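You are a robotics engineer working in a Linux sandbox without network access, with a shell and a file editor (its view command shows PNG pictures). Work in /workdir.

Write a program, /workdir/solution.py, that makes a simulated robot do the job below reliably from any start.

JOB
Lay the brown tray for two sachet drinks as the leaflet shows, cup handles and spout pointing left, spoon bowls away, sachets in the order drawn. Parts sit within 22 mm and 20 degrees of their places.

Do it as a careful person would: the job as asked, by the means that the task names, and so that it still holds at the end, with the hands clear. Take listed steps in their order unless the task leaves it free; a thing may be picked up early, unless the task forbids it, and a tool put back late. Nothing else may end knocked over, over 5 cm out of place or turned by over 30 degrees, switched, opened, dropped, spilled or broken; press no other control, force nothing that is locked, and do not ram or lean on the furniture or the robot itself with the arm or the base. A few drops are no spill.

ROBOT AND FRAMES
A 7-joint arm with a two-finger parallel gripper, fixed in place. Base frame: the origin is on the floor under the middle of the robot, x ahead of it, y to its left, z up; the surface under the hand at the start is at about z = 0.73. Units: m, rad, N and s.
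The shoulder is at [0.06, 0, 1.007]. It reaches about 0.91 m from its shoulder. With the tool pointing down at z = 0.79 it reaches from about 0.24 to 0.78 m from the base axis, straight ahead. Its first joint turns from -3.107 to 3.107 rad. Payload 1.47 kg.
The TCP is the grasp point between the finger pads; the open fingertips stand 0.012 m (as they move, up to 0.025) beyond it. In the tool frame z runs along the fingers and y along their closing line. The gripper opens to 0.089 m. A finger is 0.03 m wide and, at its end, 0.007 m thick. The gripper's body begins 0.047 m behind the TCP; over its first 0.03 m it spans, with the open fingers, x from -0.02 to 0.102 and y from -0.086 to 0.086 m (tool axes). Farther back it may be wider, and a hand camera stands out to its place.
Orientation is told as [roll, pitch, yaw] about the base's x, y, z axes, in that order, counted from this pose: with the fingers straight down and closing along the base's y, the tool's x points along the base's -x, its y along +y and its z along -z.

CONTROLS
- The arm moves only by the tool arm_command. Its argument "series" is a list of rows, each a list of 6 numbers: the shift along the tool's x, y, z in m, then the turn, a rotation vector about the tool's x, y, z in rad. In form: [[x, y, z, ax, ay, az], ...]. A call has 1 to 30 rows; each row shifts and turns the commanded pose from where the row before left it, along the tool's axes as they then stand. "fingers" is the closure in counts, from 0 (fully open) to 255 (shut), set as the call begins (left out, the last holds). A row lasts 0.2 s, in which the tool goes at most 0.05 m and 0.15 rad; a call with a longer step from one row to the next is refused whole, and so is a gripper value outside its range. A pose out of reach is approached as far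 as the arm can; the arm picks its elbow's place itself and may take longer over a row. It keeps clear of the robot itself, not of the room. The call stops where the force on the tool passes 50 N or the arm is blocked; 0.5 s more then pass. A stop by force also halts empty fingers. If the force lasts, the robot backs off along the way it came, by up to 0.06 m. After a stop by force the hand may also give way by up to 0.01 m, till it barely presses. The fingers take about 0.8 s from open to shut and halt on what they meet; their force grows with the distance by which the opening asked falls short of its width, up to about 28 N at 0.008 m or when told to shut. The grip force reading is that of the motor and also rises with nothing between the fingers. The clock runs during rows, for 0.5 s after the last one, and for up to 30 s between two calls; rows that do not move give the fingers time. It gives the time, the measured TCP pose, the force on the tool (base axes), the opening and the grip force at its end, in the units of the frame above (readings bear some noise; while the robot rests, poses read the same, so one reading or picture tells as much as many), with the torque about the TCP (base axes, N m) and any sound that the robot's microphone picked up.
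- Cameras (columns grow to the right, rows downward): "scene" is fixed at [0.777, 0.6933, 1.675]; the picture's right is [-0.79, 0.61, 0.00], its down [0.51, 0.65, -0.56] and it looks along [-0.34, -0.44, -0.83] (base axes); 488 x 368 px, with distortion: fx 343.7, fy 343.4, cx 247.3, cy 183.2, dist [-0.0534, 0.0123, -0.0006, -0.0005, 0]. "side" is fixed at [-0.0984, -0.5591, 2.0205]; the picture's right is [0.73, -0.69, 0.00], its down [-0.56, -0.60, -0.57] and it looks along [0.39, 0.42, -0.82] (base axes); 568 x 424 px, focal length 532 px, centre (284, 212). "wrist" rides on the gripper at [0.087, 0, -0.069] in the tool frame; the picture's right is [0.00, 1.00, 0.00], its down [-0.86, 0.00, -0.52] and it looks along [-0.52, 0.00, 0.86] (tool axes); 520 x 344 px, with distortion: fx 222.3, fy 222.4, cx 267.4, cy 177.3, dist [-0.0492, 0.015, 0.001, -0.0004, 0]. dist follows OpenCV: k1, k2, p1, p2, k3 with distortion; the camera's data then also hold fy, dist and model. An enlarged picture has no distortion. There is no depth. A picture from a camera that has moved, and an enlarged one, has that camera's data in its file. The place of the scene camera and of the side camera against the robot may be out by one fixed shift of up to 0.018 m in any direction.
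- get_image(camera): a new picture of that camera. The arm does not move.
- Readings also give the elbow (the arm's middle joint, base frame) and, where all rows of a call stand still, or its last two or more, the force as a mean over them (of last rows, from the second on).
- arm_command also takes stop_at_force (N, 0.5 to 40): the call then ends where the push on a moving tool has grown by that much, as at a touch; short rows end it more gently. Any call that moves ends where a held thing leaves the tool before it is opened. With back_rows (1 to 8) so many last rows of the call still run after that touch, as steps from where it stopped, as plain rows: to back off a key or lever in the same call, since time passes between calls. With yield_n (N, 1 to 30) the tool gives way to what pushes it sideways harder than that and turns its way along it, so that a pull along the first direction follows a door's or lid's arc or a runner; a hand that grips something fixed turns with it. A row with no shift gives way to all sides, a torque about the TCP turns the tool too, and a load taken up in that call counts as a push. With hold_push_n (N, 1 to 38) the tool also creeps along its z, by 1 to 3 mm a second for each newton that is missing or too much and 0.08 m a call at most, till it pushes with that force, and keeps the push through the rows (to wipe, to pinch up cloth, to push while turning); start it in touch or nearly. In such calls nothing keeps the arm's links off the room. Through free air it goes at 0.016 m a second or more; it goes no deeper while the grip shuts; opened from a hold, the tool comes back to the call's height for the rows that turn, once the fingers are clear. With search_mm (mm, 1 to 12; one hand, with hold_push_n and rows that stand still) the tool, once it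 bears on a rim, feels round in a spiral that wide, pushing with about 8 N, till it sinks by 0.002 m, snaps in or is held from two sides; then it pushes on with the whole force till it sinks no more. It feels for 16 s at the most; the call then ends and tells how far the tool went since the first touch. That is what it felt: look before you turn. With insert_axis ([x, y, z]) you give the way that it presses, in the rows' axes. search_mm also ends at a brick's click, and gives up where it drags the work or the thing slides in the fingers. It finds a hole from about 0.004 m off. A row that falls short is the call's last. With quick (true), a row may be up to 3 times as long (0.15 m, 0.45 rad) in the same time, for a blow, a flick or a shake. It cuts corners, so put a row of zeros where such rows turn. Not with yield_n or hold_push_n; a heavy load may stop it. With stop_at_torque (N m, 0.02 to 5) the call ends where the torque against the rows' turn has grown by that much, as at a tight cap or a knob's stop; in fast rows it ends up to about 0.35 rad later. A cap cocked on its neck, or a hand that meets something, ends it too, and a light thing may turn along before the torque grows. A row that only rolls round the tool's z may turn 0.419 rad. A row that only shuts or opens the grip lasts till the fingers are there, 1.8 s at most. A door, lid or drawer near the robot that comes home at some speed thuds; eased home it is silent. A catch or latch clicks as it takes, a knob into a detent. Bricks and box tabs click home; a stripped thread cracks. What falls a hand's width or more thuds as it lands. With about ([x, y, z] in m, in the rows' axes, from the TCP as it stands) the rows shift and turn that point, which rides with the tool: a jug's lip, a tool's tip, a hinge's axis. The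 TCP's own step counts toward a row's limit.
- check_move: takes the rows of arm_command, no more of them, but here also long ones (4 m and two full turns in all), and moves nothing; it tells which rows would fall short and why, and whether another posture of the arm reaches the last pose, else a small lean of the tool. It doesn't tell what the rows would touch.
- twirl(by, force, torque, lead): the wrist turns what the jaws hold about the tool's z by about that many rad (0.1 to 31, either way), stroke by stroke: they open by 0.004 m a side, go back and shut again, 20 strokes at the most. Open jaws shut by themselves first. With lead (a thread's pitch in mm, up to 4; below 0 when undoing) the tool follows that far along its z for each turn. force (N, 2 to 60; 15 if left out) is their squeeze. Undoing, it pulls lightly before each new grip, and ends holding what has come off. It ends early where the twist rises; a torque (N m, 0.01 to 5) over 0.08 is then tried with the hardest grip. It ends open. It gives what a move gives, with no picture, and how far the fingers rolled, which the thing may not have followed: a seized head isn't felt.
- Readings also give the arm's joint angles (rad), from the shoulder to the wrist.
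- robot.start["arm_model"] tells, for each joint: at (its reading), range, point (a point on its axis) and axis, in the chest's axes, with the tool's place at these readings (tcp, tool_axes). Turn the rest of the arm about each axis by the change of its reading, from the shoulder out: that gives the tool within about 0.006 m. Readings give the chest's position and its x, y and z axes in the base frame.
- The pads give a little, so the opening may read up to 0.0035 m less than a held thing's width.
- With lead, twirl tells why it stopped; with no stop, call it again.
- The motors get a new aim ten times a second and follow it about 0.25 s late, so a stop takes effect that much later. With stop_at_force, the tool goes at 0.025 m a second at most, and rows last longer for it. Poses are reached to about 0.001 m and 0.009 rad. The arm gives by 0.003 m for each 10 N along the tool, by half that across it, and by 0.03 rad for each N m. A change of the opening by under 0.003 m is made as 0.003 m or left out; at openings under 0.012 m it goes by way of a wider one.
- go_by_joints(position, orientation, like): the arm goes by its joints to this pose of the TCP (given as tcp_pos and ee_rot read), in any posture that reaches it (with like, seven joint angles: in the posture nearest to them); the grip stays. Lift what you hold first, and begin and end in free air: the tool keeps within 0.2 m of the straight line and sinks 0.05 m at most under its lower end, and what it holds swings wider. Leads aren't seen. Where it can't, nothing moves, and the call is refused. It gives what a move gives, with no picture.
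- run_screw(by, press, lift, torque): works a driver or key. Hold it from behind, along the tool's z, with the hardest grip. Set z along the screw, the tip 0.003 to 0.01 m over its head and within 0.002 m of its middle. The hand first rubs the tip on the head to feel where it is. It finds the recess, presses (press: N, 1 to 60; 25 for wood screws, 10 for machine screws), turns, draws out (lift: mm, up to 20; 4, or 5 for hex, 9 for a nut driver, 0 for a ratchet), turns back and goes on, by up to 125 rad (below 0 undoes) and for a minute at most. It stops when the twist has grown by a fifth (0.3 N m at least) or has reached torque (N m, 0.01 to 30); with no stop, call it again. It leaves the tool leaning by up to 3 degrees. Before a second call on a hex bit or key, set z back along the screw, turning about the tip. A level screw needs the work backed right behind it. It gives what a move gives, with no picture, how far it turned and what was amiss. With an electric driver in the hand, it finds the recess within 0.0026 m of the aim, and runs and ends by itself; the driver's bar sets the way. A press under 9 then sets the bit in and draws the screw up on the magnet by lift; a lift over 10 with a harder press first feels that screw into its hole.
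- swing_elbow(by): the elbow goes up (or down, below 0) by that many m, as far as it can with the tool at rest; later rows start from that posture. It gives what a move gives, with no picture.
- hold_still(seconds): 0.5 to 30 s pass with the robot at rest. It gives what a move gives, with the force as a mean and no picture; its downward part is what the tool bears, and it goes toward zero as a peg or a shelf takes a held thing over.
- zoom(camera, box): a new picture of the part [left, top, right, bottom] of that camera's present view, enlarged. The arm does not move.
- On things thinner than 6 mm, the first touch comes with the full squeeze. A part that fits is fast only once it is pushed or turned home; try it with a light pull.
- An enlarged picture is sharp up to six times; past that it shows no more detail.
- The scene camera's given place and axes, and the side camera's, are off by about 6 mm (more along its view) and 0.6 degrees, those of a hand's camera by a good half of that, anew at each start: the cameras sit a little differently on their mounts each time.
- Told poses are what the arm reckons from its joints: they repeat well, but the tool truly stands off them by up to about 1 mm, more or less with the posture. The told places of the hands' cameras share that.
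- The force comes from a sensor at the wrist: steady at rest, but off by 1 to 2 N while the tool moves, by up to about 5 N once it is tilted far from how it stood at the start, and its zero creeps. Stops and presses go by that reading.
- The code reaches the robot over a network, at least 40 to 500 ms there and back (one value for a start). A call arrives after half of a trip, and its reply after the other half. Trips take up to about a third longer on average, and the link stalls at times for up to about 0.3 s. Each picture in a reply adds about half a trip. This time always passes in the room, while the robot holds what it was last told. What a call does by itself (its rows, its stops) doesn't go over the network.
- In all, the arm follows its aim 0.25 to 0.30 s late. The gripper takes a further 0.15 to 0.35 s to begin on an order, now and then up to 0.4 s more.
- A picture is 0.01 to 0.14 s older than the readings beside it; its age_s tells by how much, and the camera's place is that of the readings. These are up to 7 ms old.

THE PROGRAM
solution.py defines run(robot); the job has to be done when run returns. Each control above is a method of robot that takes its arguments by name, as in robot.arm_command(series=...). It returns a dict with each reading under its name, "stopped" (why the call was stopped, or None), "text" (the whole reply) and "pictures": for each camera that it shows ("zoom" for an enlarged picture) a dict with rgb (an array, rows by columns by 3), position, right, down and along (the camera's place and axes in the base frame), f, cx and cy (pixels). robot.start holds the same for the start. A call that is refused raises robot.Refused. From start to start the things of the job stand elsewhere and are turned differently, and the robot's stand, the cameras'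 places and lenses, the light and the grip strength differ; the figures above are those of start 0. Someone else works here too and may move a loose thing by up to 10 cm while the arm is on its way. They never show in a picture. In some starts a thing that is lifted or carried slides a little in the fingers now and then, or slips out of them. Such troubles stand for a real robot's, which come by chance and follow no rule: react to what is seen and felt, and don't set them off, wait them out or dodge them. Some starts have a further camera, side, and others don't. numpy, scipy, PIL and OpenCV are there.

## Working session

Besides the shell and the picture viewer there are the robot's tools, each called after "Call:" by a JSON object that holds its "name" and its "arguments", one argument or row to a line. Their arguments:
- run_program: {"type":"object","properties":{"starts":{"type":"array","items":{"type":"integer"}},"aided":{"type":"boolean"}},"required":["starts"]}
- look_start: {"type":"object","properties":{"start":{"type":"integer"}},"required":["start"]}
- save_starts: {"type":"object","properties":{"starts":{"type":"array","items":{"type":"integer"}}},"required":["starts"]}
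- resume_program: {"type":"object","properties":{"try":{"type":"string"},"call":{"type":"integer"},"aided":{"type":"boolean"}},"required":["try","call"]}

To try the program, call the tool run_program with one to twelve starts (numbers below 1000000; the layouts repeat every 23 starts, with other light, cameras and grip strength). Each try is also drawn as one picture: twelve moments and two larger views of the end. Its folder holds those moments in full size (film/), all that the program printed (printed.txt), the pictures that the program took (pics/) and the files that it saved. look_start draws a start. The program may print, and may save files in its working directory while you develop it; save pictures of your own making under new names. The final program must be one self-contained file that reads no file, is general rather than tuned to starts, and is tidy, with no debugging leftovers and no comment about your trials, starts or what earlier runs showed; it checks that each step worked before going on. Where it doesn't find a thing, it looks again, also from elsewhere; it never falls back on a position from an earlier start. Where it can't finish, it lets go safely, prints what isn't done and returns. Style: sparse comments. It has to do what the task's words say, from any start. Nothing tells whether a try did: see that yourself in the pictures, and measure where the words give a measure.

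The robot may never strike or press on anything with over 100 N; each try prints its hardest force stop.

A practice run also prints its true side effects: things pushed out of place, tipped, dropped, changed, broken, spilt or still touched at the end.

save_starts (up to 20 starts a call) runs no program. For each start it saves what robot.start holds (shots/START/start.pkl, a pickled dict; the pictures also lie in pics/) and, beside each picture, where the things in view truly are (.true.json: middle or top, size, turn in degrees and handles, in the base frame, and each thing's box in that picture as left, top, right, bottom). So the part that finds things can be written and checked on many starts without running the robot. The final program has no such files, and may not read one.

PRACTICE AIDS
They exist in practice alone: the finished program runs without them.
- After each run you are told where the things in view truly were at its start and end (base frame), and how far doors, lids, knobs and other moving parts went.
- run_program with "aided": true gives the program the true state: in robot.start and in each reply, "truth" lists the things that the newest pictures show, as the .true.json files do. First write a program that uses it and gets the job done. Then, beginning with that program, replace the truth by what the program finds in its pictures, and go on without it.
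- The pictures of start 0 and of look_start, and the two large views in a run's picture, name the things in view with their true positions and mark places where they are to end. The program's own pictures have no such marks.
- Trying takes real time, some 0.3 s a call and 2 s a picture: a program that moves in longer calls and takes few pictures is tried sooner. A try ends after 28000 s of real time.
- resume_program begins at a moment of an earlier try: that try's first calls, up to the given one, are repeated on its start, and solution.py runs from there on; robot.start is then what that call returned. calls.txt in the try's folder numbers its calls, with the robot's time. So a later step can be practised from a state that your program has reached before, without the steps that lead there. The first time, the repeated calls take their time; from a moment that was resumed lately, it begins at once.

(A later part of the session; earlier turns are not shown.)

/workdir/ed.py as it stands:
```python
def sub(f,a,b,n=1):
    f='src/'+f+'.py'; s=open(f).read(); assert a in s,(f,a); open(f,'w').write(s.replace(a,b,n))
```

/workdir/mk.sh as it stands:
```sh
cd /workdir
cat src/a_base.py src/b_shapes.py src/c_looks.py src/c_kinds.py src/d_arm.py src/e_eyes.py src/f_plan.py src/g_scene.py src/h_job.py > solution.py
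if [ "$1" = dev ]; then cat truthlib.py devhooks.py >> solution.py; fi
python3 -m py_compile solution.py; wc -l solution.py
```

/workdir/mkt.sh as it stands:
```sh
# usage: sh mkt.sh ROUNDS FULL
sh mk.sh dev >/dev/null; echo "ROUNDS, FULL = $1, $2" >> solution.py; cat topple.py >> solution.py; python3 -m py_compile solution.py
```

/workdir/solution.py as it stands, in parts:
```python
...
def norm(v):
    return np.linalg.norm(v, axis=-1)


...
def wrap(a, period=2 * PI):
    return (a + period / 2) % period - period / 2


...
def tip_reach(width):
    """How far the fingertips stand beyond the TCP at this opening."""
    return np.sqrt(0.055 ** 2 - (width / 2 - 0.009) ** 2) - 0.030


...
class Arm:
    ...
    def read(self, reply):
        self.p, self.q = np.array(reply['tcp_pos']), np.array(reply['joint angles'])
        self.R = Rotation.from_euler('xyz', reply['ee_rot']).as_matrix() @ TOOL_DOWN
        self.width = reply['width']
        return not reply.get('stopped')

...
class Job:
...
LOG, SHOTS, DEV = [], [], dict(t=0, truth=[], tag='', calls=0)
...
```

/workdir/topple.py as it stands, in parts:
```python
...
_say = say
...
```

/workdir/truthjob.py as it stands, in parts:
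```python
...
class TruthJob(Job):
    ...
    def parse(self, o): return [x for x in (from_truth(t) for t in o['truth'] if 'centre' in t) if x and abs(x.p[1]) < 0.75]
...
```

```bash
cd /workdir; python3 - <<'EOF'
from ed import sub
sub('h_job', "for target in onward):", "for target in onward[:3]):")
EOF
cat > x_droop.py <<'EOF'

_bring = Job.bring
def bring(self, part, plan, goal):
    DEV['held'] = (part, plan, part.R[2, 2] < 0.5)
    try: _bring(self, part, plan, goal)
    finally: DEV['held'] = None
Job.bring = bring
_move = Arm.move
def move(self, points, axes=None, step=0.035, **o):
    ok = _move(self, points, axes, step, **o)
    if DEV.get('held') and DEV['held'][2] and (len(points) in (2, 20) and step > 0.01 or 'stop_at_force' in o):
        part, plan, _ = DEV['held']; g = plan.grip; C = self.R @ g.R.T; exp = self.p + C @ (np.array([-0.0043, 0, 0.046]) - g.p)
        self.robot.zoom(camera='wrist', box=[0, 0, 520, 344])
        ts = [t for t in SHOTS[-1]['truth'] if t['name'] == 'hot water pot']
        if ts:
            a, b = (exp - self.p) @ self.R, (np.array(ts[0]['centre']) - self.p) @ self.R; pad = np.array([0, 0, tip_reach(0.07) - 0.012])
            ang = np.degrees(wrap(np.arctan2(*(b - pad)[[0, 2]]) - np.arctan2(*(a - pad)[[0, 2]])))
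            _say('   held n%d %s z%.0f tooltilt %.0f plan tilt %.0f true tilt %s pivot %.0f slide %.0f w %.1f short %.0f' % (len(points), ok, 1e3 * (g.p + pad[2] * g.R[:, 2])[2], np.degrees(np.arccos(-g.R[2, 2])), np.degrees(np.arccos(min(1, C[2, 2]))), ts[0].get('tilt'), ang, 1e3 * (norm(b - pad) - norm(a - pad)), self.width * 1e3, 1e3 * (self.p - plan.lower[0][-1])[2]))
    return ok
Arm.move = move
EOF
sh mkt.sh 3 0; cat x_droop.py >> solution.py
```

```text
(no output)
```

Call:
{"name": "run_program", "arguments": {
  "starts": [838,821,3,13],
  "aided": true
}}

```text
start 838: the program ran to its end; ended at 521 s after 192 calls; force stops 0; side effects: none; picture: runs/076_start838/film.png
truly, at the start (base frame, m): serving tray middle [0.42, -0.01, 0.74], turned -90.0 degrees; saucer middle [0.355, 0.307, 0.739], turned -92.0 degrees; cup middle [0.518, 0.31, 0.76], turned 5.0 degrees; spoon middle [0.462, 0.46, 0.809], turned -150.0 degrees; saucer middle [0.294, -0.358, 0.739], turned -89.0 degrees; cup middle [0.479, -0.314, 0.76], turned 25.0 degrees; spoon middle [0.461, 0.48, 0.809], turned 147.0 degrees; sachet rack middle [0.444, -0.475, 0.746], turned 8.0 degrees; orange sachet middle [0.646, -0.325, 0.775], turned -90.0 degrees; lemon sachet middle [0.582, -0.325, 0.775], turned -90.0 degrees; berry sachet middle [0.614, -0.325, 0.775], turned -90.0 degrees; hot water pot middle [0.699, 0.327, 0.776], turned 34.0 degrees; pot lid middle [0.281, 0.503, 0.743], turned 77.0 degrees; sugar bowl middle [0.558, -0.522, 0.757], turned -164.0 degrees; sugar lid middle [0.617, -0.431, 0.743], turned -78.0 degrees; leaflet middle [0.71, 0.003, 0.863], turned -98.0 degrees
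truly, at the end (base frame, m): serving tray middle [0.42, -0.01, 0.74], turned -90.0 degrees; saucer middle [0.355, 0.307, 0.739], turned -92.0 degrees; cup middle [0.518, 0.31, 0.76], turned 5.0 degrees; spoon middle [0.462, 0.46, 0.809], turned -150.0 degrees; saucer middle [0.294, -0.358, 0.739], turned -89.0 degrees; cup middle [0.479, -0.314, 0.76], turned 25.0 degrees; spoon middle [0.461, 0.48, 0.809], turned 147.0 degrees; sachet rack middle [0.444, -0.475, 0.746], turned 8.0 degrees; orange sachet middle [0.646, -0.325, 0.775], turned -90.0 degrees; lemon sachet middle [0.582, -0.325, 0.775], turned -90.0 degrees; berry sachet middle [0.614, -0.325, 0.775], turned -90.0 degrees; hot water pot middle [0.581, 0.139, 0.781], turned -88.0 degrees; pot lid middle [0.281, 0.503, 0.743], turned 77.0 degrees; sugar bowl middle [0.558, -0.522, 0.757], turned -164.0 degrees; sugar lid middle [0.617, -0.431, 0.743], turned -78.0 degrees
TOPPLE[55] (array([581., 139., 781.]), 57, -88.0)
  pot: the pot is nowhere to be seen
RESULT False 1
The tray is laid.
t 521 calls 192 pics 86 cpu 256 real 532

start 821: the program ran to its end; ended at 551 s after 269 calls; force stops 0; side effects: none; picture: runs/076_start821/film.png
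truly, at the start (base frame, m): serving tray middle [0.42, -0.06, 0.74], turned -90.0 degrees; saucer middle [0.341, 0.273, 0.739], turned -90.0 degrees; cup middle [0.563, 0.241, 0.76], turned 4.0 degrees; spoon middle [0.516, 0.374, 0.809], turned -177.0 degrees; saucer middle [0.306, -0.39, 0.739], turned -95.0 degrees; cup middle [0.479, -0.364, 0.76], turned 25.0 degrees; spoon middle [0.525, 0.393, 0.809], turned 120.0 degrees; sachet rack middle [0.516, -0.511, 0.746], turned 11.0 degrees; orange sachet middle [0.646, -0.375, 0.775], turned -90.0 degrees; lemon sachet middle [0.582, -0.375, 0.775], turned -90.0 degrees; berry sachet middle [0.614, -0.375, 0.775], turned -90.0 degrees; hot water pot middle [0.737, 0.263, 0.776], turned 137.0 degrees; pot lid middle [0.303, 0.479, 0.743], turned 90.0 degrees; sugar bowl middle [0.661, -0.534, 0.757], turned -109.0 degrees; sugar lid middle [0.382, -0.553, 0.743], turned 54.0 degrees; spoon pot middle [0.534, 0.378, 0.78], turned -111.0 degrees
truly, at the end (base frame, m): serving tray middle [0.42, -0.06, 0.74], turned -90.0 degrees; saucer middle [0.341, 0.273, 0.739], turned -90.0 degrees; cup middle [0.563, 0.241, 0.76], turned 4.0 degrees; spoon middle [0.516, 0.374, 0.809], turned -177.0 degrees; saucer middle [0.306, -0.39, 0.739], turned -95.0 degrees; cup middle [0.479, -0.364, 0.76], turned 25.0 degrees; spoon middle [0.525, 0.393, 0.809], turned 120.0 degrees; sachet rack middle [0.516, -0.511, 0.746], turned 11.0 degrees; orange sachet middle [0.646, -0.375, 0.775], turned -90.0 degrees; lemon sachet middle [0.582, -0.375, 0.775], turned -90.0 degrees; berry sachet middle [0.614, -0.375, 0.775], turned -90.0 degrees; hot water pot middle [0.51, -0.109, 0.781], turned -88.0 degrees; pot lid middle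 [0.303, 0.479, 0.743], turned 90.0 degrees; sugar bowl middle [0.661, -0.534, 0.757], turned -109.0 degrees; sugar lid middle [0.382, -0.553, 0.743], turned 54.0 degrees; leaflet middle [0.749, -0.106, 0.863], turned -97.0 degrees
truly, parts that move: light switch rocker turns from -7 (shut) to 7 (open) degrees: 7 at the start, 7 to 7 on the way, 7 at the end
TOPPLE[59] (array([684., 287., 776.]), 0, -32.0)
RESULT True 1
TOPPLE[71] (array([703., 280., 765.]), 90, 169.0)
   held n2 True z85 tooltilt 54 plan tilt 90 true tilt 91 pivot -2 slide 5 w 68.3 short 40
   held n20 True z85 tooltilt 54 plan tilt 0 true tilt 2 pivot -2 slide 4 w 68.3 short 40
   held n1 True z85 tooltilt 54 plan tilt 0 true tilt 2 pivot -2 slide 4 w 68.3 short 12
   held n1 False z85 tooltilt 54 plan tilt 0 true tilt 2 pivot -2 slide 5 w 68.3 short 5
RESULT True 1
TOPPLE[86] (array([752., 271., 776.]), 0, 10.0)
RESULT True 1
The tray is laid.
t 550 calls 269 pics 96 cpu 137 real 406

start 3: the program ran to its end; ended at 1441 s after 487 calls; force stops 0; side effects: none; picture: runs/076_start3/film.png
truly, at the start (base frame, m): serving tray middle [0.47, -0.01, 0.74], turned -90.0 degrees; saucer middle [0.351, 0.325, 0.739], turned -96.0 degrees; cup middle [0.529, 0.295, 0.76], turned -25.0 degrees; spoon middle [0.537, 0.426, 0.809], turned -178.0 degrees; saucer middle [0.342, -0.399, 0.739], turned 107.0 degrees; cup middle [0.529, -0.314, 0.76], turned 25.0 degrees; spoon middle [0.546, 0.445, 0.809], turned 120.0 degrees; sachet rack middle [0.817, -0.324, 0.746], turned 76.0 degrees; orange sachet middle [0.696, -0.325, 0.775], turned -90.0 degrees; lemon sachet middle [0.632, -0.325, 0.775], turned -90.0 degrees; berry sachet middle [0.664, -0.325, 0.775], turned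 -90.0 degrees; hot water pot middle [0.756, 0.365, 0.776], turned -30.0 degrees; pot lid middle [0.327, 0.491, 0.744], turned -109.0 degrees; sugar bowl middle [0.556, -0.504, 0.757], turned -61.0 degrees; sugar lid middle [0.426, -0.567, 0.743], turned 137.0 degrees
truly, at the end (base frame, m): serving tray middle [0.469, -0.011, 0.74], turned -90.0 degrees; saucer middle [0.351, 0.325, 0.739], turned -96.0 degrees; cup middle [0.529, 0.295, 0.76], turned -25.0 degrees; spoon middle [0.532, 0.427, 0.809], turned -176.0 degrees; saucer middle [0.342, -0.399, 0.739], turned 107.0 degrees; cup middle [0.529, -0.314, 0.76], turned 25.0 degrees; spoon middle [0.542, 0.447, 0.809], turned 120.0 degrees; sachet rack middle [0.817, -0.324, 0.746], turned 76.0 degrees; orange sachet middle [0.696, -0.325, 0.775], turned -90.0 degrees; lemon sachet middle [0.632, -0.325, 0.775], turned -90.0 degrees; berry sachet middle [0.664, -0.325, 0.775], turned -90.0 degrees; hot water pot middle [0.556, -0.06, 0.781], turned -90.0 degrees; pot lid middle [0.327, 0.491, 0.744], turned -109.0 degrees; sugar bowl middle [0.556, -0.504, 0.757], turned -61.0 degrees; sugar lid middle [0.426, -0.567, 0.743], turned 137.0 degrees; leaflet middle [0.812, -0.01, 0.863], turned -89.0 degrees
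TOPPLE[55] (array([645., 412., 766.]), 91, 114.0)
   held n2 True z2 tooltilt 75 plan tilt 91 true tilt 91 pivot 3 slide -1 w 73.5 short 98
   held n20 True z2 tooltilt 75 plan tilt 90 true tilt 91 pivot 3 slide -2 w 73.5 short 99
   held n1 True z2 tooltilt 75 plan tilt 90 true tilt 91 pivot 3 slide -1 w 73.5 short 11
   held n1 False z2 tooltilt 75 plan tilt 90 true tilt 90 pivot 3 slide -2 w 73.5 short 4
   stop pot [ 0.1 32.7 35.2] yaw 178 tilt 86 False
   held n2 True z74 tooltilt 30 plan tilt 86 true tilt 91 pivot -6 slide 2 w 70.3 short 40
   held n20 True z74 tooltilt 30 plan tilt 0 true tilt 5 pivot -5 slide 2 w 70.3 short 39
   held n1 True z74 tooltilt 30 plan tilt 0 true tilt 5 pivot -5 slide 3 w 70.3 short 12
   held n1 False z74 tooltilt 30 plan tilt 0 true tilt 5 pivot -6 slide 2 w 70.3 short 4
RESULT True 2
TOPPLE[117] (array([652., 363., 765.]), 90, -141.0)
   held n2 True z2 tooltilt 90 plan tilt 90 true tilt 91 pivot 2 slide -0 w 73.5 short 80
   held n20 True z2 tooltilt 90 plan tilt 90 true tilt 91 pivot 1 slide -1 w 73.5 short 78
   held n1 True z2 tooltilt 90 plan tilt 90 true tilt 91 pivot 2 slide -1 w 73.5 short 13
   held n1 True z2 tooltilt 90 plan tilt 90 true tilt 90 pivot 2 slide -0 w 73.5 short 0
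   stop pot [-175.9   41.    38.6] yaw 178 tilt 90 False
   held n2 True z74 tooltilt 30 plan tilt 91 true tilt 90 pivot -3 slide 3 w 70.8 short 40
   held n20 True z74 tooltilt 30 plan tilt 0 true tilt 1 pivot -5 slide 3 w 70.8 short 40
   held n1 True z74 tooltilt 30 plan tilt 0 true tilt 1 pivot -6 slide 3 w 70.8 short 12
   held n1 True z74 tooltilt 30 plan tilt 0 true tilt 0 pivot -4 slide 3 w 70.8 short 2
RESULT True 2
TOPPLE[179] (array([666., 141., 765.]), 91, -88.0)
   held n2 True z74 tooltilt 30 plan tilt 93 true tilt 91 pivot -7 slide 2 w 69.5 short 40
   held n20 True z74 tooltilt 30 plan tilt 0 true tilt 2 pivot -7 slide 3 w 69.5 short 41
   held n1 True z74 tooltilt 30 plan tilt 0 true tilt 2 pivot -6 slide 3 w 69.5 short 11
   held n1 False z74 tooltilt 30 plan tilt 0 true tilt 1 pivot -7 slide 3 w 69.5 short 3
RESULT True 1
The tray is laid.
t 1440 calls 487 pics 203 cpu 865 real 1327

start 13: the program ran to its end; ended at 761 s after 322 calls; force stops 0; side effects: none; picture: runs/076_start13/film.png
truly, at the start (base frame, m): serving tray middle [0.47, 0.04, 0.74], turned -90.0 degrees; saucer middle [0.362, 0.377, 0.739], turned -84.0 degrees; cup middle [0.544, 0.387, 0.76], turned 6.0 degrees; spoon middle [0.533, 0.507, 0.809], turned -171.0 degrees; saucer middle [0.357, -0.298, 0.739], turned -96.0 degrees; cup middle [0.529, -0.264, 0.76], turned 25.0 degrees; spoon middle [0.54, 0.526, 0.809], turned 127.0 degrees; sachet rack middle [0.562, -0.483, 0.746], turned -37.0 degrees; orange sachet middle [0.696, -0.275, 0.775], turned -90.0 degrees; lemon sachet middle [0.632, -0.275, 0.775], turned -90.0 degrees; berry sachet middle [0.664, -0.275, 0.775], turned -90.0 degrees; hot water pot middle [0.695, 0.386, 0.776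], turned -102.0 degrees; pot lid middle [0.377, 0.529, 0.744], turned -36.0 degrees; sugar bowl middle [0.673, -0.432, 0.757], turned 63.0 degrees; sugar lid middle [0.333, -0.467, 0.743], turned 73.0 degrees; spoon pot middle [0.55, 0.512, 0.78], turned -105.0 degrees
truly, at the end (base frame, m): serving tray middle [0.47, 0.04, 0.74], turned -90.0 degrees; saucer middle [0.362, 0.377, 0.739], turned -84.0 degrees; cup middle [0.544, 0.387, 0.76], turned 6.0 degrees; spoon middle [0.533, 0.507, 0.809], turned -171.0 degrees; saucer middle [0.357, -0.298, 0.739], turned -96.0 degrees; cup middle [0.529, -0.264, 0.76], turned 25.0 degrees; spoon middle [0.54, 0.526, 0.809], turned 127.0 degrees; sachet rack middle [0.562, -0.483, 0.746], turned -37.0 degrees; orange sachet middle [0.696, -0.275, 0.775], turned -90.0 degrees; lemon sachet middle [0.632, -0.275, 0.775], turned -90.0 degrees; berry sachet middle [0.664, -0.275, 0.775], turned -90.0 degrees; hot water pot middle [0.559, -0.008, 0.781], turned -90.0 degrees; pot lid middle [0.377, 0.529, 0.744], turned -36.0 degrees; sugar bowl middle [0.673, -0.432, 0.757], turned 63.0 degrees; sugar lid middle [0.333, -0.467, 0.743], turned 73.0 degrees; leaflet middle [0.811, 0.024, 0.863], turned -93.0 degrees
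TOPPLE[55] (array([662., 204., 776.]), 78, 78.0)
   held n2 True z74 tooltilt 30 plan tilt 78 true tilt 78 pivot 2 slide 2 w 70.4 short 39
   held n20 True z74 tooltilt 30 plan tilt 0 true tilt 0 pivot 1 slide 2 w 70.4 short 40
   held n1 True z74 tooltilt 30 plan tilt 0 true tilt 1 pivot 3 slide 2 w 70.4 short 12
   held n1 True z74 tooltilt 30 plan tilt 0 true tilt 0 pivot 2 slide 2 w 70.4 short 2
RESULT True 1
TOPPLE[81] (array([684., 193., 776.]), 0, 152.0)
RESULT True 1
TOPPLE[93] (array([537., 132., 770.]), 90, -93.0)
   held n2 True z74 tooltilt 30 plan tilt 86 true tilt 70 pivot -16 slide 6 w 68.8 short 40
   held n20 True z74 tooltilt 30 plan tilt 0 true tilt 19 pivot -17 slide 6 w 68.8 short 41
   held n1 False z74 tooltilt 30 plan tilt 0 true tilt 18 pivot -17 slide 6 w 68.8 short 12
   end pot [-12.7 -21.6   0. ] yaw 2 tilt 0 False
RESULT True 2
The tray is laid.
t 761 calls 322 pics 123 cpu 321 real 671
```

```bash
cd /workdir && sh mk.sh && wc -l solution.py && awk 'length > 130' src/*.py && python3 -c "import ast;ast.parse(open('solution.py').read())" && diff cand_v10.py solution.py; ls
```

```text
1290 solution.py
1290 solution.py
246c246,247
<     for slope, side, skew in itertools.product(np.radians([50, 35, 65, 80, 95, 110, 15]), (PI, 0), (0, 0.15, -0.15, 0.28, -0.28)):
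---
>     slopes = np.radians([50, 35, 65, 80, 95, 110, 15, 130, 150])
>     for slope, side, skew in itertools.product(slopes, (PI, 0), (0, 0.15, -0.15, 0.28, -0.28)):
249c250
<         grips.append(Grip(p, R, 0.05, 0.038, abs(slope - 0.87) + 0.6 * (side == 0) + 20 * abs(skew),
---
>         grips.append(Grip(p, R, 0.05, 0.038, abs(slope - 0.87) + 0.6 * (side == 0) + 20 * abs(skew) + 8 * (slope > 2),
252c253
<             + ground_grips(UP, Y, 0.011, [(x, 0, 11) for x in (-65, -80)], (0, 20, -20, -35, -50), 8))
---
>             + ground_grips(UP, Y, 0.011, [(-82, 0, 11)], (0, 20, -20, -35, -50), 8))
404c405
< SPOON_HANDLE, LEAFLET_LEAN = 0.145, 0.47
---
> SPOON_HANDLE, SPOON_LEAN, LEAFLET_LEAN = 0.145, turn(-0.96 * Y), 0.47
768a770,772
>     if kind is SPOON and goal.R[2, 0] > 0.5:
>         # It is let go steeply, with its handle in the beaker, and falls into its lean.
>         goal = Thing(kind, goal.p - 0.02 * heading(goal.yaw) + 0.073 * UP, tip(0.34, goal.yaw) @ goal.R)
914c918
<         return np.vstack([lying[0], bowls]), np.vstack([lying[1], np.float32(rz(yaws) @ turn(-0.96 * Y))])
---
>         return np.vstack([lying[0], bowls]), np.vstack([lying[1], np.float32(rz(yaws) @ SPOON_LEAN)])
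1127,1128c1131,1132
<                 R = rz(yaw) @ turn(-1.3 * Y) @ turn(roll * X)
<                 yield Thing(kind, beaker.p + R[:, 0] * [0.12, 0.12, 0.195], R, fallen=True)
---
>                 R = rz(yaw) @ SPOON_LEAN @ turn(roll * X)
>                 yield Thing(kind, beaker.p + 0.052 * heading(yaw) + 0.125 * UP, R, fallen=True)
1142c1146
<             if part.kind is SPOON or any(make_plan(self.arm, stop, target, there, []) for target in onward):
---
>             if any(make_plan(self.arm, stop, target, there, []) for target in onward[:3]):
1145c1149
<                 onward += [stop] * (not stop.fallen)
---
>                 onward.append(stop)
__pycache__
callof.py
cand_v10.py
cand_v5.py
cand_v9.py
colstat.py
core.py
data
dev_043.py
dev_048.py
devhooks.py
diag.py
diag2.py
diag3.py
drop_test.py
drops.py
dry.py
ed.py
ev_close.py
exp_head.py
exp_sachet.py
final_v7.py
gather.py
geo.py
geo2.py
good_v4.py
lg.sh
lib0.py
lib1.py
lidtest.py
mk.sh
mk_truth.sh
mkcases.py
mkd.sh
mkl.sh
mkr.py
mkt.sh
mkx.sh
mont.py
o1.txt
o2.txt
offplan.py
pdiag.py
pics
plan.py
potfit.py
potprof.py
potprof2.py
probe.py
rplan.py
runs
rv.py
sh.py
shots
showg.py
side.py
solution.py
src
src_v1
src_v10
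src_v2
src_v3
src_v4
src_v5
src_v6
src_v7
src_v8
src_v9
st.py
start0
stats.py
stats.txt
t1.py
t2.py
t3.py
t_cal.py
t_sp.py
t_sv.py
t_sv2.py
t_tune.py
tback.py
tback2.py
tcase.py
tdiag.py
tlid.py
tlid2.py
tmove.py
tneg.py
topple.py
tplan.py
tpot.py
tpot2.py
tpot3.py
truthjob.py
truthlib.py
tsp3.py
tsp4.py
tstill.py
tstill2.py
v_a.png
v_b.png
vp.py
vt.py
vv.py
x_deep.py
x_droop.py
x_pot.py
x_slow.py
x_sp.py
x_sp2.py
x_still.py
x_stop.py
x_tmp.py
```

```bash
cd /workdir && cat src/a_base.py src/b_shapes.py src/c_looks.py src/c_kinds.py
```

```text
"""Lays the drinks tray for two as the leaflet shows it, finding every part with the wrist camera."""
import itertools
from contextlib import suppress
from dataclasses import dataclass, field, replace

import cv2
import numpy as np
from scipy.optimize import least_squares
from scipy.spatial.transform import Rotation

PI = np.pi
X, Y, UP = np.eye(3)
TABLE = 0.73
TRAY_FLOOR = TABLE + 0.005
HOVER = TABLE + 0.14
OPEN, EMPTY = 0.0888, 0.002
TOOL_DOWN = np.diag([-1.0, 1.0, -1.0])


class Trouble(Exception):
    """A step did not work; the part is looked for and tried again."""


def turn(v):
    return Rotation.from_rotvec(v).as_matrix()


def rotvec(R):
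    return Rotation.from_matrix(R).as_rotvec()


def rz(a):
    return turn(np.multiply.outer(a, UP))


def norm(v):
    return np.linalg.norm(v, axis=-1)


def unit(v):
    return v / norm(v)[..., None]


def heading(a):
    return np.stack([np.cos(a), np.sin(a), np.zeros_like(a)], axis=-1)


def azimuth(v):
    return np.arctan2(v[1], v[0])


def wrap(a, period=2 * PI):
    return (a + period / 2) % period - period / 2


def around(n):
    return np.arange(n) * 2 * PI / n


def tip(angle, towards):
    """The turn that leans a downward direction by `angle` to a heading."""
    return turn(-np.multiply.outer(angle, heading(towards + PI / 2)))


def tool(camera_side, tilt=0.0, towards=0.0):
    """Tool axes: the camera at heading `camera_side`, the fingers leaning by `tilt` to heading `towards`."""
    return tip(tilt, towards) @ rz(camera_side + PI) @ TOOL_DOWN


def tip_reach(width):
    """How far the fingertips stand beyond the TCP at this opening."""
    return np.sqrt(0.055 ** 2 - (width / 2 - 0.009) ** 2) - 0.030


class Kinematics:
    def __init__(self, start):
        model, chest = start['arm_model'], np.array(start['chest position'])
        self.at = np.array(model['at'])
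        self.point, self.axis = np.array(model['point']) + chest, unit(np.array(model['axis']))
        self.tcp = np.array(model['tcp']) + chest
        self.axes = Rotation.from_matrix(np.array(model['tool_axes']).T).as_matrix()
        self.cross = np.cross(np.eye(3), self.axis[:, None, :])
        self.shoulder = self.point[1]

    def forward(self, q):
        """For many postures: TCP, tool axes, and a point on and the direction of each joint's axis."""
        d = (q - self.at)[..., None, None]
        steps = np.eye(3) + np.sin(d) * self.cross + (1 - np.cos(d)) * (self.cross @ self.cross)
        R, t = np.tile(np.eye(3), (len(q), 1, 1)), 0.0
        points, axes = np.empty((2, len(q), 7, 3))
        for i in range(7):
            points[:, i], axes[:, i] = R @ self.point[i] + t, R @ self.axis[i]
            R = R @ steps[:, i]
            t = points[:, i] - R @ self.point[i]
        return R @ self.tcp + t, R @ self.axes, points, axes

    def inverse(self, p, R):
        """Postures for many poses, and which poses are well within reach.

        The elbow stays up, and swings aside only where the last joint would come too near its stop.
        """
        low, high = [-2.4, -1.0, -1.0, 0.5, -2.9, 0.12, -99], [2.4, 1.9, 1.0, 3.0, 2.9, 2.9, 99]
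        wrist = p - 0.25 * R[:, :, 2] - self.shoulder
        q = np.tile([0, 0.2, 0, 1.8, 0, 1.2, 0], (len(p), 1))
        q[:, 0] = np.arctan2(wrist[:, 1], wrist[:, 0])
        x = np.einsum('nij,ni->nj', self.forward(q)[1], R[:, :, 0])
        q[:, 6] = np.arctan2(x[:, 1], x[:, 0])
        for free, rounds in (([0, 1, 3, 4, 5, 6], 20), ([0, 1, 2, 3, 4, 5], 10)):
            for _ in range(rounds):
                p_now, R_now, points, axes = self.forward(q)
                miss = np.hstack([p - p_now, 0.3 * rotvec(R @ R_now.transpose(0, 2, 1))])
                J = np.concatenate([np.cross(axes, p_now[:, None] - points), 0.3 * axes], axis=2)[:, free]
                step = np.linalg.solve(J @ J.transpose(0, 2, 1) + 2e-4 * np.eye(6), J @ miss[..., None])[..., 0]
                q[:, free] += step / np.maximum(1, np.abs(step).max(axis=1, keepdims=True) / 0.35)
                q = np.clip(q, low, high)
            q[:, 6] = np.clip(wrap(q[:, 6]), -2.95, 2.95)
        return q, norm(miss) < 5e-4


# Shapes: what the hand must keep clear of

@dataclass
class Solid:
    middle: np.ndarray
    half: np.ndarray
    round: bool = False
    lean: float = 0.0

    def distance(self, points):
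        v = points @ turn(self.lean * Y) - self.middle
        d = np.abs(v) - self.half
        if self.round:
            d = np.stack([norm(v[..., :2]) - self.half[0], d[..., 2]], axis=-1)
        return norm(np.maximum(d, 0)) + np.minimum(d.max(axis=-1), 0)

    def balls(self, pad=0.0):
        """Rows of x, y, z, radius that fill the solid."""
        r = self.half.min()
        steps = [np.linspace(r - h, h - r, min(5, int(np.ceil(h / r - 0.01)))) for h in self.half]
        return np.array([[*(self.middle + at), r + pad] for at in itertools.product(*steps)])


def block(*sides, **options):
    """A box from its sides in mm; a single number stands for minus to plus that much."""
    ends = np.array([s if isinstance(s, tuple) else (-s, s) for s in sides]) / 1000
    return Solid(ends.mean(axis=1), (ends[:, 1] - ends[:, 0]) / 2, **options)


def drum(radius, bottom, top):
    return block(radius, radius, (bottom, top), round=True)


FINGERTIP = np.vstack([block(15, (0, 7), (-18, 0)).balls(), block(15, (0, 12), (-40, -18)).balls()])
FINGER = np.vstack([block(15, (0, 20), (-60, -40)).balls(0.002), block(15, (8, 34), (-78, -54)).balls(0.002)])
KNUCKLE = block(15, (31, 57), (-64, -38)).balls(0.002)
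PALM = np.vstack([s.balls(0.004) for s in (
    block(22, 54, (-100, -47)), block(37, 54, (-170, -96)), block(45, 45, (-300, -170)),
    block((72, 113), 17, (-100, -60)), block((30, 95), 17, (-145, -100)), block((-56, -20), 20, (-140, -85)))])
TIPS = 2 * len(FINGERTIP)


def hand(width):
    """Balls that cover the hand in the tool's frame, those of the fingertips first."""
    shift = [0, width / 2, tip_reach(width), 0]
    moving = FINGERTIP + shift, FINGER + shift, KNUCKLE + [0, 0.33 * width, -0.28 * width, 0]
    return np.vstack([balls * [1, side, 1, 1] for balls in moving for side in (1, -1)] + [PALM])


def posed(balls, p, R):
    """The balls at each of many poses."""
    centres = balls[..., :3] @ R.transpose(0, 2, 1) + p[:, None]
    return np.concatenate([centres, np.broadcast_to(balls[..., 3:], centres[..., :1].shape)], axis=-1)


def clearance(balls, things, held=None):
    """For each set of balls, the gap to the table and the things; the fingertips may touch the grip of `held`."""
    centres, radii = balls[..., :3], balls[..., 3]
    gaps = np.minimum(0.04, centres[..., 2] - radii - TABLE + 0.006)
    for thing in things:
        near = np.nonzero(((centres - thing.p) ** 2).sum(axis=-1) < (thing.kind.extent + 0.04 + radii) ** 2)
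        local = thing.local(centres[near])
        for i, solid in enumerate(thing.kind.solids):
            gap = solid.distance(local) - radii[near]
            if thing is held and i == 0:
                gap[near[1] < TIPS] = np.inf
            gaps[near] = np.minimum(gaps[near], gap)
    return gaps.min(axis=-1)


@dataclass
class Grip:
    """A pose of the tool in a part's frame; the fingers slide in from `back` and draw the part out by `pull`.

    While the part is held well, the opening reads at most `give` less than its width.
    """
    p: np.ndarray
    R: np.ndarray
    opening: float
    width: float
    cost: float
    back: tuple = (0, 0, 0)
    pull: tuple = (0, 0, 0)
    skew: float = 0.0
    give: float = 0.007

    @property
    def release(self):
        return min(self.opening, self.width + 0.012)

    def holds(self, width):
        return width > max(EMPTY, self.width - self.give)

    def above(self, level, part):
        """The same grip, a little higher if the fingertips would dig into the ground."""
        x, y, z = part.R[2] @ self.R
        lowest = part.world(self.p)[2] + tip_reach(self.width) * z - 0.015 * abs(x) - (self.width / 2 + 0.007) * abs(y)
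        return replace(self, p=self.p + np.clip(level - lowest, 0, 0.008) * part.R[2])


def pinches(closings, opening, width, low, radius=0.0, tilts=(0, 12, 22, 32, 42, 52, -15, -30), cost=0.0, pull=0.01):
    """Grips on upright faces `radius` from the middle, closing along given headings, with the tips down to `low`."""
    grips = []
    for closing, side, tilt in itertools.product(np.radians(closings), (PI / 2, -PI / 2), np.radians(tilts)):
        R = tool(closing + side, tilt, closing + side)
        pad = radius * heading(closing) + (low + 0.015 * (abs(np.sin(tilt)) + np.cos(tilt))) * UP
        grips.append(Grip(pad - (tip_reach(width) - 0.015) * R[:, 2], R, opening, width,
                          cost + max(tilt, -2.5 * tilt), back=pull * UP, pull=pull * UP))
    return grips


def saucer_grips():
    """One finger slides in under the rim from the side, the other lies on it."""
    grips = []
    for way, side, (tilt, cost) in itertools.product(around(24), (PI / 2, -PI / 2), ((0.87, 0), (0.75, 0.6))):
        R = tool(way + side, tilt, way)
        up = np.sin(tilt) * UP + np.cos(tilt) * heading(way)
        depth = (0.013 - 0.007 * np.sin(tilt)) / np.cos(tilt)
        p = 0.0145 * UP - 0.0725 * heading(way) + (depth - tip_reach(0.016)) * R[:, 2] + 0.008 * up
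        grips.append(Grip(p, R, 0.016, 0.006, cost, back=-0.025 * heading(way) + 0.001 * UP, give=0.0026))
    return grips


def spoon_grips():
    """Across the bowl, from beyond its tip; a little askew only where the arm reaches no other way."""
    grips = []
    slopes = np.radians([50, 35, 65, 80, 95, 110, 15, 130, 150])
    for slope, side, skew in itertools.product(slopes, (PI, 0), (0, 0.15, -0.15, 0.28, -0.28)):
        R = tool(side, slope, PI) @ turn(skew * X)
        p = 0.006 * np.array([-np.cos(slope), 0, np.sin(slope)]) - (tip_reach(0.038) - 0.009) * R[:, 2]
        grips.append(Grip(p, R, 0.05, 0.038, abs(slope - 0.87) + 0.6 * (side == 0) + 20 * abs(skew) + 8 * (slope > 2),
                          back=-0.03 * R[:, 2], pull=(0.03, 0, 0), skew=skew))
    return (grips + ground_grips(-UP, Y, 0.011, [(x, 0, -4) for x in (-80, -60, -105)], (0, 20, -20), 8)
            + ground_grips(UP, Y, 0.011, [(-82, 0, 11)], (0, 20, -20, -35, -50), 8))


def toppled_pot_grips():
    """Round the body near one of its ends, where the fingers pass the spout; they slide in along their length."""
    grips = []
    ends = [*itertools.product((0.074, 0.085), range(30, 67, 12)), *itertools.product((0.002, 0.012, 0.026), range(60, 136, 15))]
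    for way, side, camera, (z, tilt) in itertools.product(np.radians(range(30, 151, 12)), (1, -1), (0, PI), ends):
        R = tool(side * way + camera, np.radians(tilt), side * way)
        p = z * UP - (tip_reach(0.07) - 0.012) * R[:, 2]
        grips.append(Grip(p, R, OPEN, 0.07, 30 * abs(z - 0.05), back=-0.04 * R[:, 2]))
    return grips


def ground_grips(down, across, width, corners, tilts, cost):
    """For a flat thing fallen on its side `down`: the fingers close `across` it, their lowest corner on the ground."""
    grips = []
    for corner, tilt, y in itertools.product(corners, np.radians(tilts), (across, -across)):
        z = turn(tilt * across) @ down
        x = np.cross(y, z)
        p = np.array(corner) / 1000 - tip_reach(width) * z - 0.015 * np.sign(round(x @ down, 3)) * x
        grips.append(Grip(p, np.column_stack([x, y, z]), min(OPEN, width + 0.01), width, cost + abs(tilt) / 2,
                          back=-0.02 * z, pull=-0.02 * down, give=0.004 + 0.3 * width))
    return grips


def sachet_grips():
    """By its faces; by its edges only as a last resort, as when it lies flat."""
    grips = []
    for opening, cost in ((0.022, 0), (0.015, 1)):
        grips += pinches([90], opening, 0.006, 0.054, tilts=(0, 12, 22, 32, -12, -24), cost=cost, pull=0.032)
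    for face in (1, -1):
        for z in (64, 48, 30, 14):
            grips += ground_grips(face * Y, face * X, 0.065, [(0, 7 * face, z)], (-65, -50, -38, -20, 0, 20, 40), 15 - z / 50)
        grips += ground_grips(face * Y, UP, 0.082, [(x, 7 * face, 41) for x in (-20, 0, 20)], (-40, -20, 0, 20, 40), 15)
    return grips


# Looks: what the camera should see. A colour is (log green, log blue/green, log red/green), less that of the table.

def edges(points, normals, contrast, signed=True, drop=0):
    """Rows of edge tests: a point in mm, the way out of the thing, and weights for the colour step into it.

    Where the wall below an edge has the thing's own colour and faces the camera, the outline lies `drop` mm lower.
    """
    points = np.array(points, float)
    rest = np.tile([*contrast, signed, drop / 1000], (len(points), 1))
    return np.hstack([points / 1000, np.broadcast_to(unit(np.array(normals, float)), points.shape), rest])


def circle(radius, z, n=8):
    return radius * heading(around(n) + 0.1) + z * UP


def ring(radius, z, contrast, n=32, **options):
    return edges(circle(radius, z, n), circle(1, 0, n), contrast, **options)


def sides(start, end, n, across, contrast, **options):
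    """A straight edge and its mirror image across the axis `across`."""
    points = np.linspace(start, end, n)
    return np.vstack([edges(points, across, contrast, **options),
                      edges(points * (1 - 2 * across), -across, contrast, **options)])


def oblong(x, y, z, n, contrast, **options):
    return np.vstack([sides((x, -0.85 * y, z), (x, 0.85 * y, z), n, X, contrast, **options),
                      sides((-0.85 * x, y, z), (0.85 * x, y, z), n, Y, contrast, **options)])


def panel(x, bottom, top, n, contrast):
    """The outline of an upright oblong."""
    return np.vstack([sides((x, 0, bottom + 3), (x, 0, top - 3), n, X, contrast),
                      edges(np.linspace((3 - x, 0, top), (x - 3, 0, top), n), UP, contrast),
                      edges(np.linspace((3 - x, 0, bottom), (x - 3, 0, bottom), n), -UP, contrast)])


def rod(start, end, radius, n, up, contrast, **options):
    """The outline of a rod as seen from `up`."""
    points, across = np.linspace(start, end, n), unit(np.cross(np.subtract(end, start), up))
    return np.vstack([edges(points + radius * way, way, contrast, **options) for way in (across, -across)])


def patches(points, colour):
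    """Rows of colour tests: a point in mm, the colour expected there and its spread."""
    return np.hstack([np.array(points) / 1000, np.tile(np.ravel(colour), (len(points), 1))])


# The things of the job. A thing's frame sits in the middle of its foot, a spoon's in the middle of its bowl.

@dataclass(eq=False)
class Kind:
    """`turns` counts the headings that look alike. `seats` tells how high it stands on or in other kinds, `sag` how low
    it may come to hang in the fingers, `rests` in about which attitudes it may end after a fall, and `lies` how high and
    how it lies on flat ground."""
    name: str
    turns: int
    solids: list
    edges: list
    patches: list
    grips: list = ()
    yaws: tuple = (0,)
    seats: dict = field(default_factory=dict)
    sag: float = 0.0
    gaps: tuple = (0.0035, 0.0018, 0.001)
    rests: tuple = ((0, 0, 0),)
    lies: tuple = ((0, np.eye(3)),)

    def __post_init__(self):
        self.edges, self.patches = np.float32(np.vstack(self.edges)), np.float32(np.vstack(self.patches))
        self.extent = max(norm(np.abs(s.middle) + s.half) for s in self.solids)
        self.middle = self.edges[:, :3].mean(axis=0)
        self.radius = norm(self.edges[:, :3] - self.middle).mean()
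        if self.grips:
            self.seats[TRAY] = TRAY_FLOOR - TABLE


@dataclass(eq=False)
class Thing:
    kind: Kind
    p: np.ndarray
    R: np.ndarray
    score: float = 0.0
    fallen: bool = False

    @property
    def yaw(self):
        return azimuth(self.R[:, 0])

    def world(self, points):
        return np.asarray(points) @ self.R.T + self.p

    def local(self, points):
        return (points - self.p) @ self.R

    def offset(self, other):
        """How far it would have to move, and to turn about the vertical, to stand like another."""
        return norm(other.p - self.p), wrap(other.yaw - self.yaw, 2 * PI / self.kind.turns) * (self.kind.turns != ROUND)

    def near(self, other, distance, angle):
        shift, twist = self.offset(other)
        return shift < distance and abs(twist) < angle

    def covers(self, points):
        """Whether points lie over or under the first solid."""
        solid = self.kind.solids[0]
        flat = (points - self.p) @ rz(self.yaw) * [1, 1, 0]
        return solid.distance(flat + solid.middle[2] * UP) < 0


ROUND = 24
HALF_TURN = around(24)[:12]
SPOON_HANDLE, SPOON_LEAN, LEAFLET_LEAN = 0.145, turn(-0.96 * Y), 0.47
POT_ON_SIDE = turn(-0.48 * Y) @ turn(np.outer([1, -1], PI / 2 * X))
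KNOB_GRIPS = pinches(range(0, 180, 15), 0.036, 0.015, 0.0135)

CHINA, PAPER = ((0.15, 0.16, -0.06), (0.9, 0.13, 0.08)), ((0.2, 0.28, -0.08), (0.9, 0.13, 0.08))
STEEL, BLACK = ((-0.5, 0.34, -0.13), (1.1, 0.17, 0.1)), ((-1.25, 0.34, -0.11), (0.7, 0.2, 0.12))
BLUE, DEEP_BLUE = ((-0.35, 0.78, -0.48), (0.6, 0.33, 0.3)), ((-1.5, 0.75, -0.35), (0.8, 0.33, 0.35))
WOOD, BROWN = ((-0.2, -0.08, 0.08), (1.0, 0.16, 0.09)), ((-0.8, 0.12, 0.1), (0.7, 0.3, 0.22))
GLOOM = ((-2.4, 0.1, 0.0), (1.1, 0.6, 0.4))
FLAVOURS = {'orange': ((-0.6, -0.7, 0.5), (1.2, 0.6, 0.3)), 'lemon': ((-0.2, -1.1, 0.08), (1.2, 0.75, 0.2)),
            'berry': ((-1.2, 0.8, 0.42), (1.2, 0.55, 0.35))}
INKS = {'orange': (0, -3, 4), 'lemon': (0, -3, 0), 'berry': (0, 2, 5)}
PALER, GREYER, BLUER, DARKER = (6, 14, -14), (0, 7, -12), (0, 4, -4), (-5, 0, 0)

TRAY = Kind(
    'tray', 2, [block(146, 226, (-9, -6)), block((-146, -137), 225, (0, 20)), block((137, 146), 225, (0, 20)),
                block(145, (-226, -217), (0, 20)), block(145, (217, 226), (0, 20))],
    [oblong(142.5, 222.5, 18, 16, (-1.5, 0, 10))], [patches(1000 * oblong(134, 214, 10, 4, DARKER)[:, :3], BROWN)],
    yaws=np.linspace(-0.35, 0.35, 13), gaps=(0.007, 0.0045))
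LEAFLET = Kind(
    'leaflet', 1, [block((0, 195), 211, (0, 4)), block((0, 40), 211, (0, 298), lean=LEAFLET_LEAN),
                   block((70, 195), 211, (0, 130)), block((125, 165), 211, (0, 255))],
    [edges(np.linspace((0, -200, 0), (0, 200, 0), 20), -X, PALER), sides((5, 210, 10), (65, 210, 128), 10, Y, (4, 6, 0))],
    [patches([(25, y, 50) for y in (-206, -194, -4, 194, 206)] + [(2, y, 4) for y in (-150, -50, 50, 150)], PAPER)],
    yaws=np.linspace(-0.42, 0.42, 15), gaps=(0.007, 0.004, 0.002))
BEAKER = Kind(
    'spoon beaker', ROUND, [drum(42, 0, 100)], [ring(37, 100, (-6, 0, 0)), ring(41.5, 100, (5, 15, 25), signed=False)],
    [patches(circle(17, 85), GLOOM), patches(circle(39.5, 100), WOOD)])
HOLDER = Kind(
    'sachet holder', 2, [block(37, 50, (0, 32))], [oblong(37, 50, 32, 8, (-3, 5, 0), drop=32)],
    [patches([(x, y, 32) for x in (-34, 34) for y in (-45, -16, 16, 45)] + [(0, -45, 32), (0, 45, 32)], BLACK)],
    yaws=HALF_TURN)
SPOON = Kind(
    'spoon', 1, [drum(15, -7, 1), block(27, 7, (-6, 1)), block((-146, -27), 6, (-5, 6))],
    [edges(circle(1, 0, 30) @ [[29.5, 0, -1.6], [0, 19, 0], [0, 0, 0]], circle(1, 0, 30) * [19, 29.5, 0], GREYER),
     sides((-34, 4, 3), (-43, 3.5, 5), 2, Y, (3, 6, 10), signed=False),
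     sides((-52, 3.3, 6), (-130, 7.6, 0), 9, Y, (3, 6, 10), signed=False)],
    [patches(circle(12, 0), STEEL)], spoon_grips(), around(60),
    rests=(-0.1 * Y, -0.65 * Y), lies=((0.01, turn(-0.055 * Y)), (0.003, turn(PI * X))))
SAUCER = Kind(
    'saucer', ROUND, [drum(73, 0, 18)], [ring(73.6, 17.5, PALER, 48)], [patches(circle(62, 14, 12), CHINA)],
    saucer_grips(), sag=0.05)
CUP = Kind(
    'cup', 1, [drum(47, 0, 60), block((45, 75), 8, (14, 56))],
    [ring(47, 60, PALER), ring(42, 60, (-8, -14, 14), 16), sides((53, 7.5, 55), (70, 7.5, 51), 5, Y, (4, 10, -10))],
    [patches(circle(44.5, 60), CHINA), patches([(56, 0, 56), (62, 0, 56), (68, 0, 54)], CHINA)],
    pinches(range(60, 301, 20), 0.032, 0.007, 0.036, radius=0.0425, tilts=(0, 12, 22)), seats={SAUCER: 0.005}, sag=0.03)
POT = Kind(
    'pot', 1, [drum(35, 0, 92), block((-72, -33), 5, (18, 86)), block((33, 66), 6, (40, 89))],
    [ring(32.5, 92, GREYER), ring(30, 92, DARKER, 16), sides((-44, 5, 80), (-67, 5, 78), 6, Y, (-2, 6, -8)),
     sides((46, 4, 68), (61, 4, 84), 2, Y, GREYER)],
    [patches(circle(22, 92), STEEL), patches([(-45, 0, 82), (-55, 0, 82), (-66, 0, 80), (-70, 0, 74)], BLACK)],
    [grip for width, low, cost in ((0.072, 0.046, 0), (0.07, 0.062, 0.6), (0.069, 0.073, 1))
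     for grip in pinches(range(45, 136, 15), OPEN, width, low, cost=cost)],
    lies=((0, np.eye(3)), *((0.035, R) for R in POT_ON_SIDE)))
POT_LID = Kind(
    'pot lid', ROUND, [drum(8, 11, 27), drum(34, 0, 10)], [ring(34, 7.3, GREYER), ring(7.5, 27, DARKER, 10)],
    [patches(circle(24, 9), STEEL), patches(circle(3, 27, 3), BLACK)], KNOB_GRIPS, seats={POT: 0.086})
BOWL = Kind(
    'sugar bowl', ROUND, [drum(29, 0, 55)], [ring(29, 55, (0, 3, -6)), ring(25, 55, (-3, 0, 3))],
    [patches(circle(27, 55), BLUE), patches(circle(13, 55), DEEP_BLUE)],
    pinches(range(0, 180, 15), 0.076, 0.058, 0.026) + pinches(range(0, 180, 15), 0.07, 0.058, 0.039, cost=0.6))
BOWL_LID = Kind(
    'sugar lid', ROUND, [drum(8, 11, 27), drum(29, 0, 10)], [ring(29.1, 7.3, BLUER, 48)],
    [patches(circle(20, 9), BLUE), patches(circle(11, 10, 5), BLUE)], KNOB_GRIPS, seats={BOWL: 0.049})
LIDS = POT_LID, BOWL_LID
RACK = Kind(
    'rack', 2, [block(37, 46, (0, 32))],
    [oblong(36.7, 46, 32, 4, (4, 15, 25), signed=False)]
    + [oblong(33.7, 7.1, 32, 4, DARKER) + np.r_[0, y, np.zeros(9)] for y in (-0.032, 0, 0.032)],
    [patches([(x, y, 32) for x in (-24, -8, 8, 24) for y in (-16, 16)], WOOD)],
    pinches([0], OPEN, 0.074, 0.014) + pinches([90], 0.057, 0.052, 0.023, cost=2.5), HALF_TURN)
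SACHETS = {flavour: Kind(
    f'{flavour} sachet', 2, [block(33, 4.5, (0, 82))],
    [sides((29, 0, 42), (29, 0, 73), 8, X, ink), edges(np.linspace((-26, 0, 75.5), (26, 0, 75.5), 10), UP, ink)],
    [patches([(x, 0, z) for x in (-26, 26) for z in (45, 55, 65)] + [(-12, 0, 71), (12, 0, 71)], FLAVOURS[flavour])],
    sachet_grips(), HALF_TURN, {HOLDER: 0.004, RACK: 0.004}, lies=((0.005, rz(PI / 2) @ turn(PI / 2 * X)),))
    for flavour, ink in INKS.items()}


def fallen_sachet(flavour):
    """Out of its slot, a sachet shows its whole print and the white label near its top."""
    return replace(
        SACHETS[flavour], edges=[panel(29, 5, 77, 12, INKS[flavour]), panel(24, 44.5, 58.5, 4, np.negative(INKS[flavour]))],
        patches=[patches([(x, 0, z) for x in (-21, 21) for z in (11, 21, 31, 39, 64, 71)], FLAVOURS[flavour])],
        rests=(1.57 * X, 1.1 * X, 0.5 * X))


def fallen_pot(R):
    """On its side, the pot shows its handle, its spout and the upper part of its ends."""
    up, arc = R[2], heading(azimuth(R[2]) + np.linspace(-0.7, 0.7, 8))
    bars = ((-67, 0, 32), (-67, 0, 68), 5, 7), ((-44, 0, 78), (-59, 0, 78), 5, 3), ((-44, 0, 23), (-59, 0, 23), 5, 3)
    spout = ((41, 0, 49), (50, 0, 60), 5, 5), ((53, 0, 66), (57, 0, 83), 4, 7)
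    return replace(
        POT, edges=[*(rod(*bar, up, (-4, 6, -8)) for bar in bars), *(rod(*piece, up, GREYER) for piece in spout),
                    edges(35 * arc, -UP, (3, 6, 10), signed=False), edges(32.5 * arc + 92 * UP, UP, (3, 6, 10), signed=False)],
        patches=[patches([33 * way + z * UP for way in arc[[2, 5]] for z in (15, 35, 55, 75)], STEEL),
                 patches([(-67, 0, 35), (-67, 0, 50), (-67, 0, 65), (-52, 0, 78), (-52, 0, 23)], BLACK)],
        rests=(rotvec(R),))


FALLEN = {POT: [POT, *map(fallen_pot, POT_ON_SIDE)], **{kind: [fallen_sachet(flavour)] for flavour, kind in SACHETS.items()}}


def ground(point, things):
    return TRAY_FLOOR if any(t.kind is TRAY and t.covers(point) for t in things) else TABLE
```

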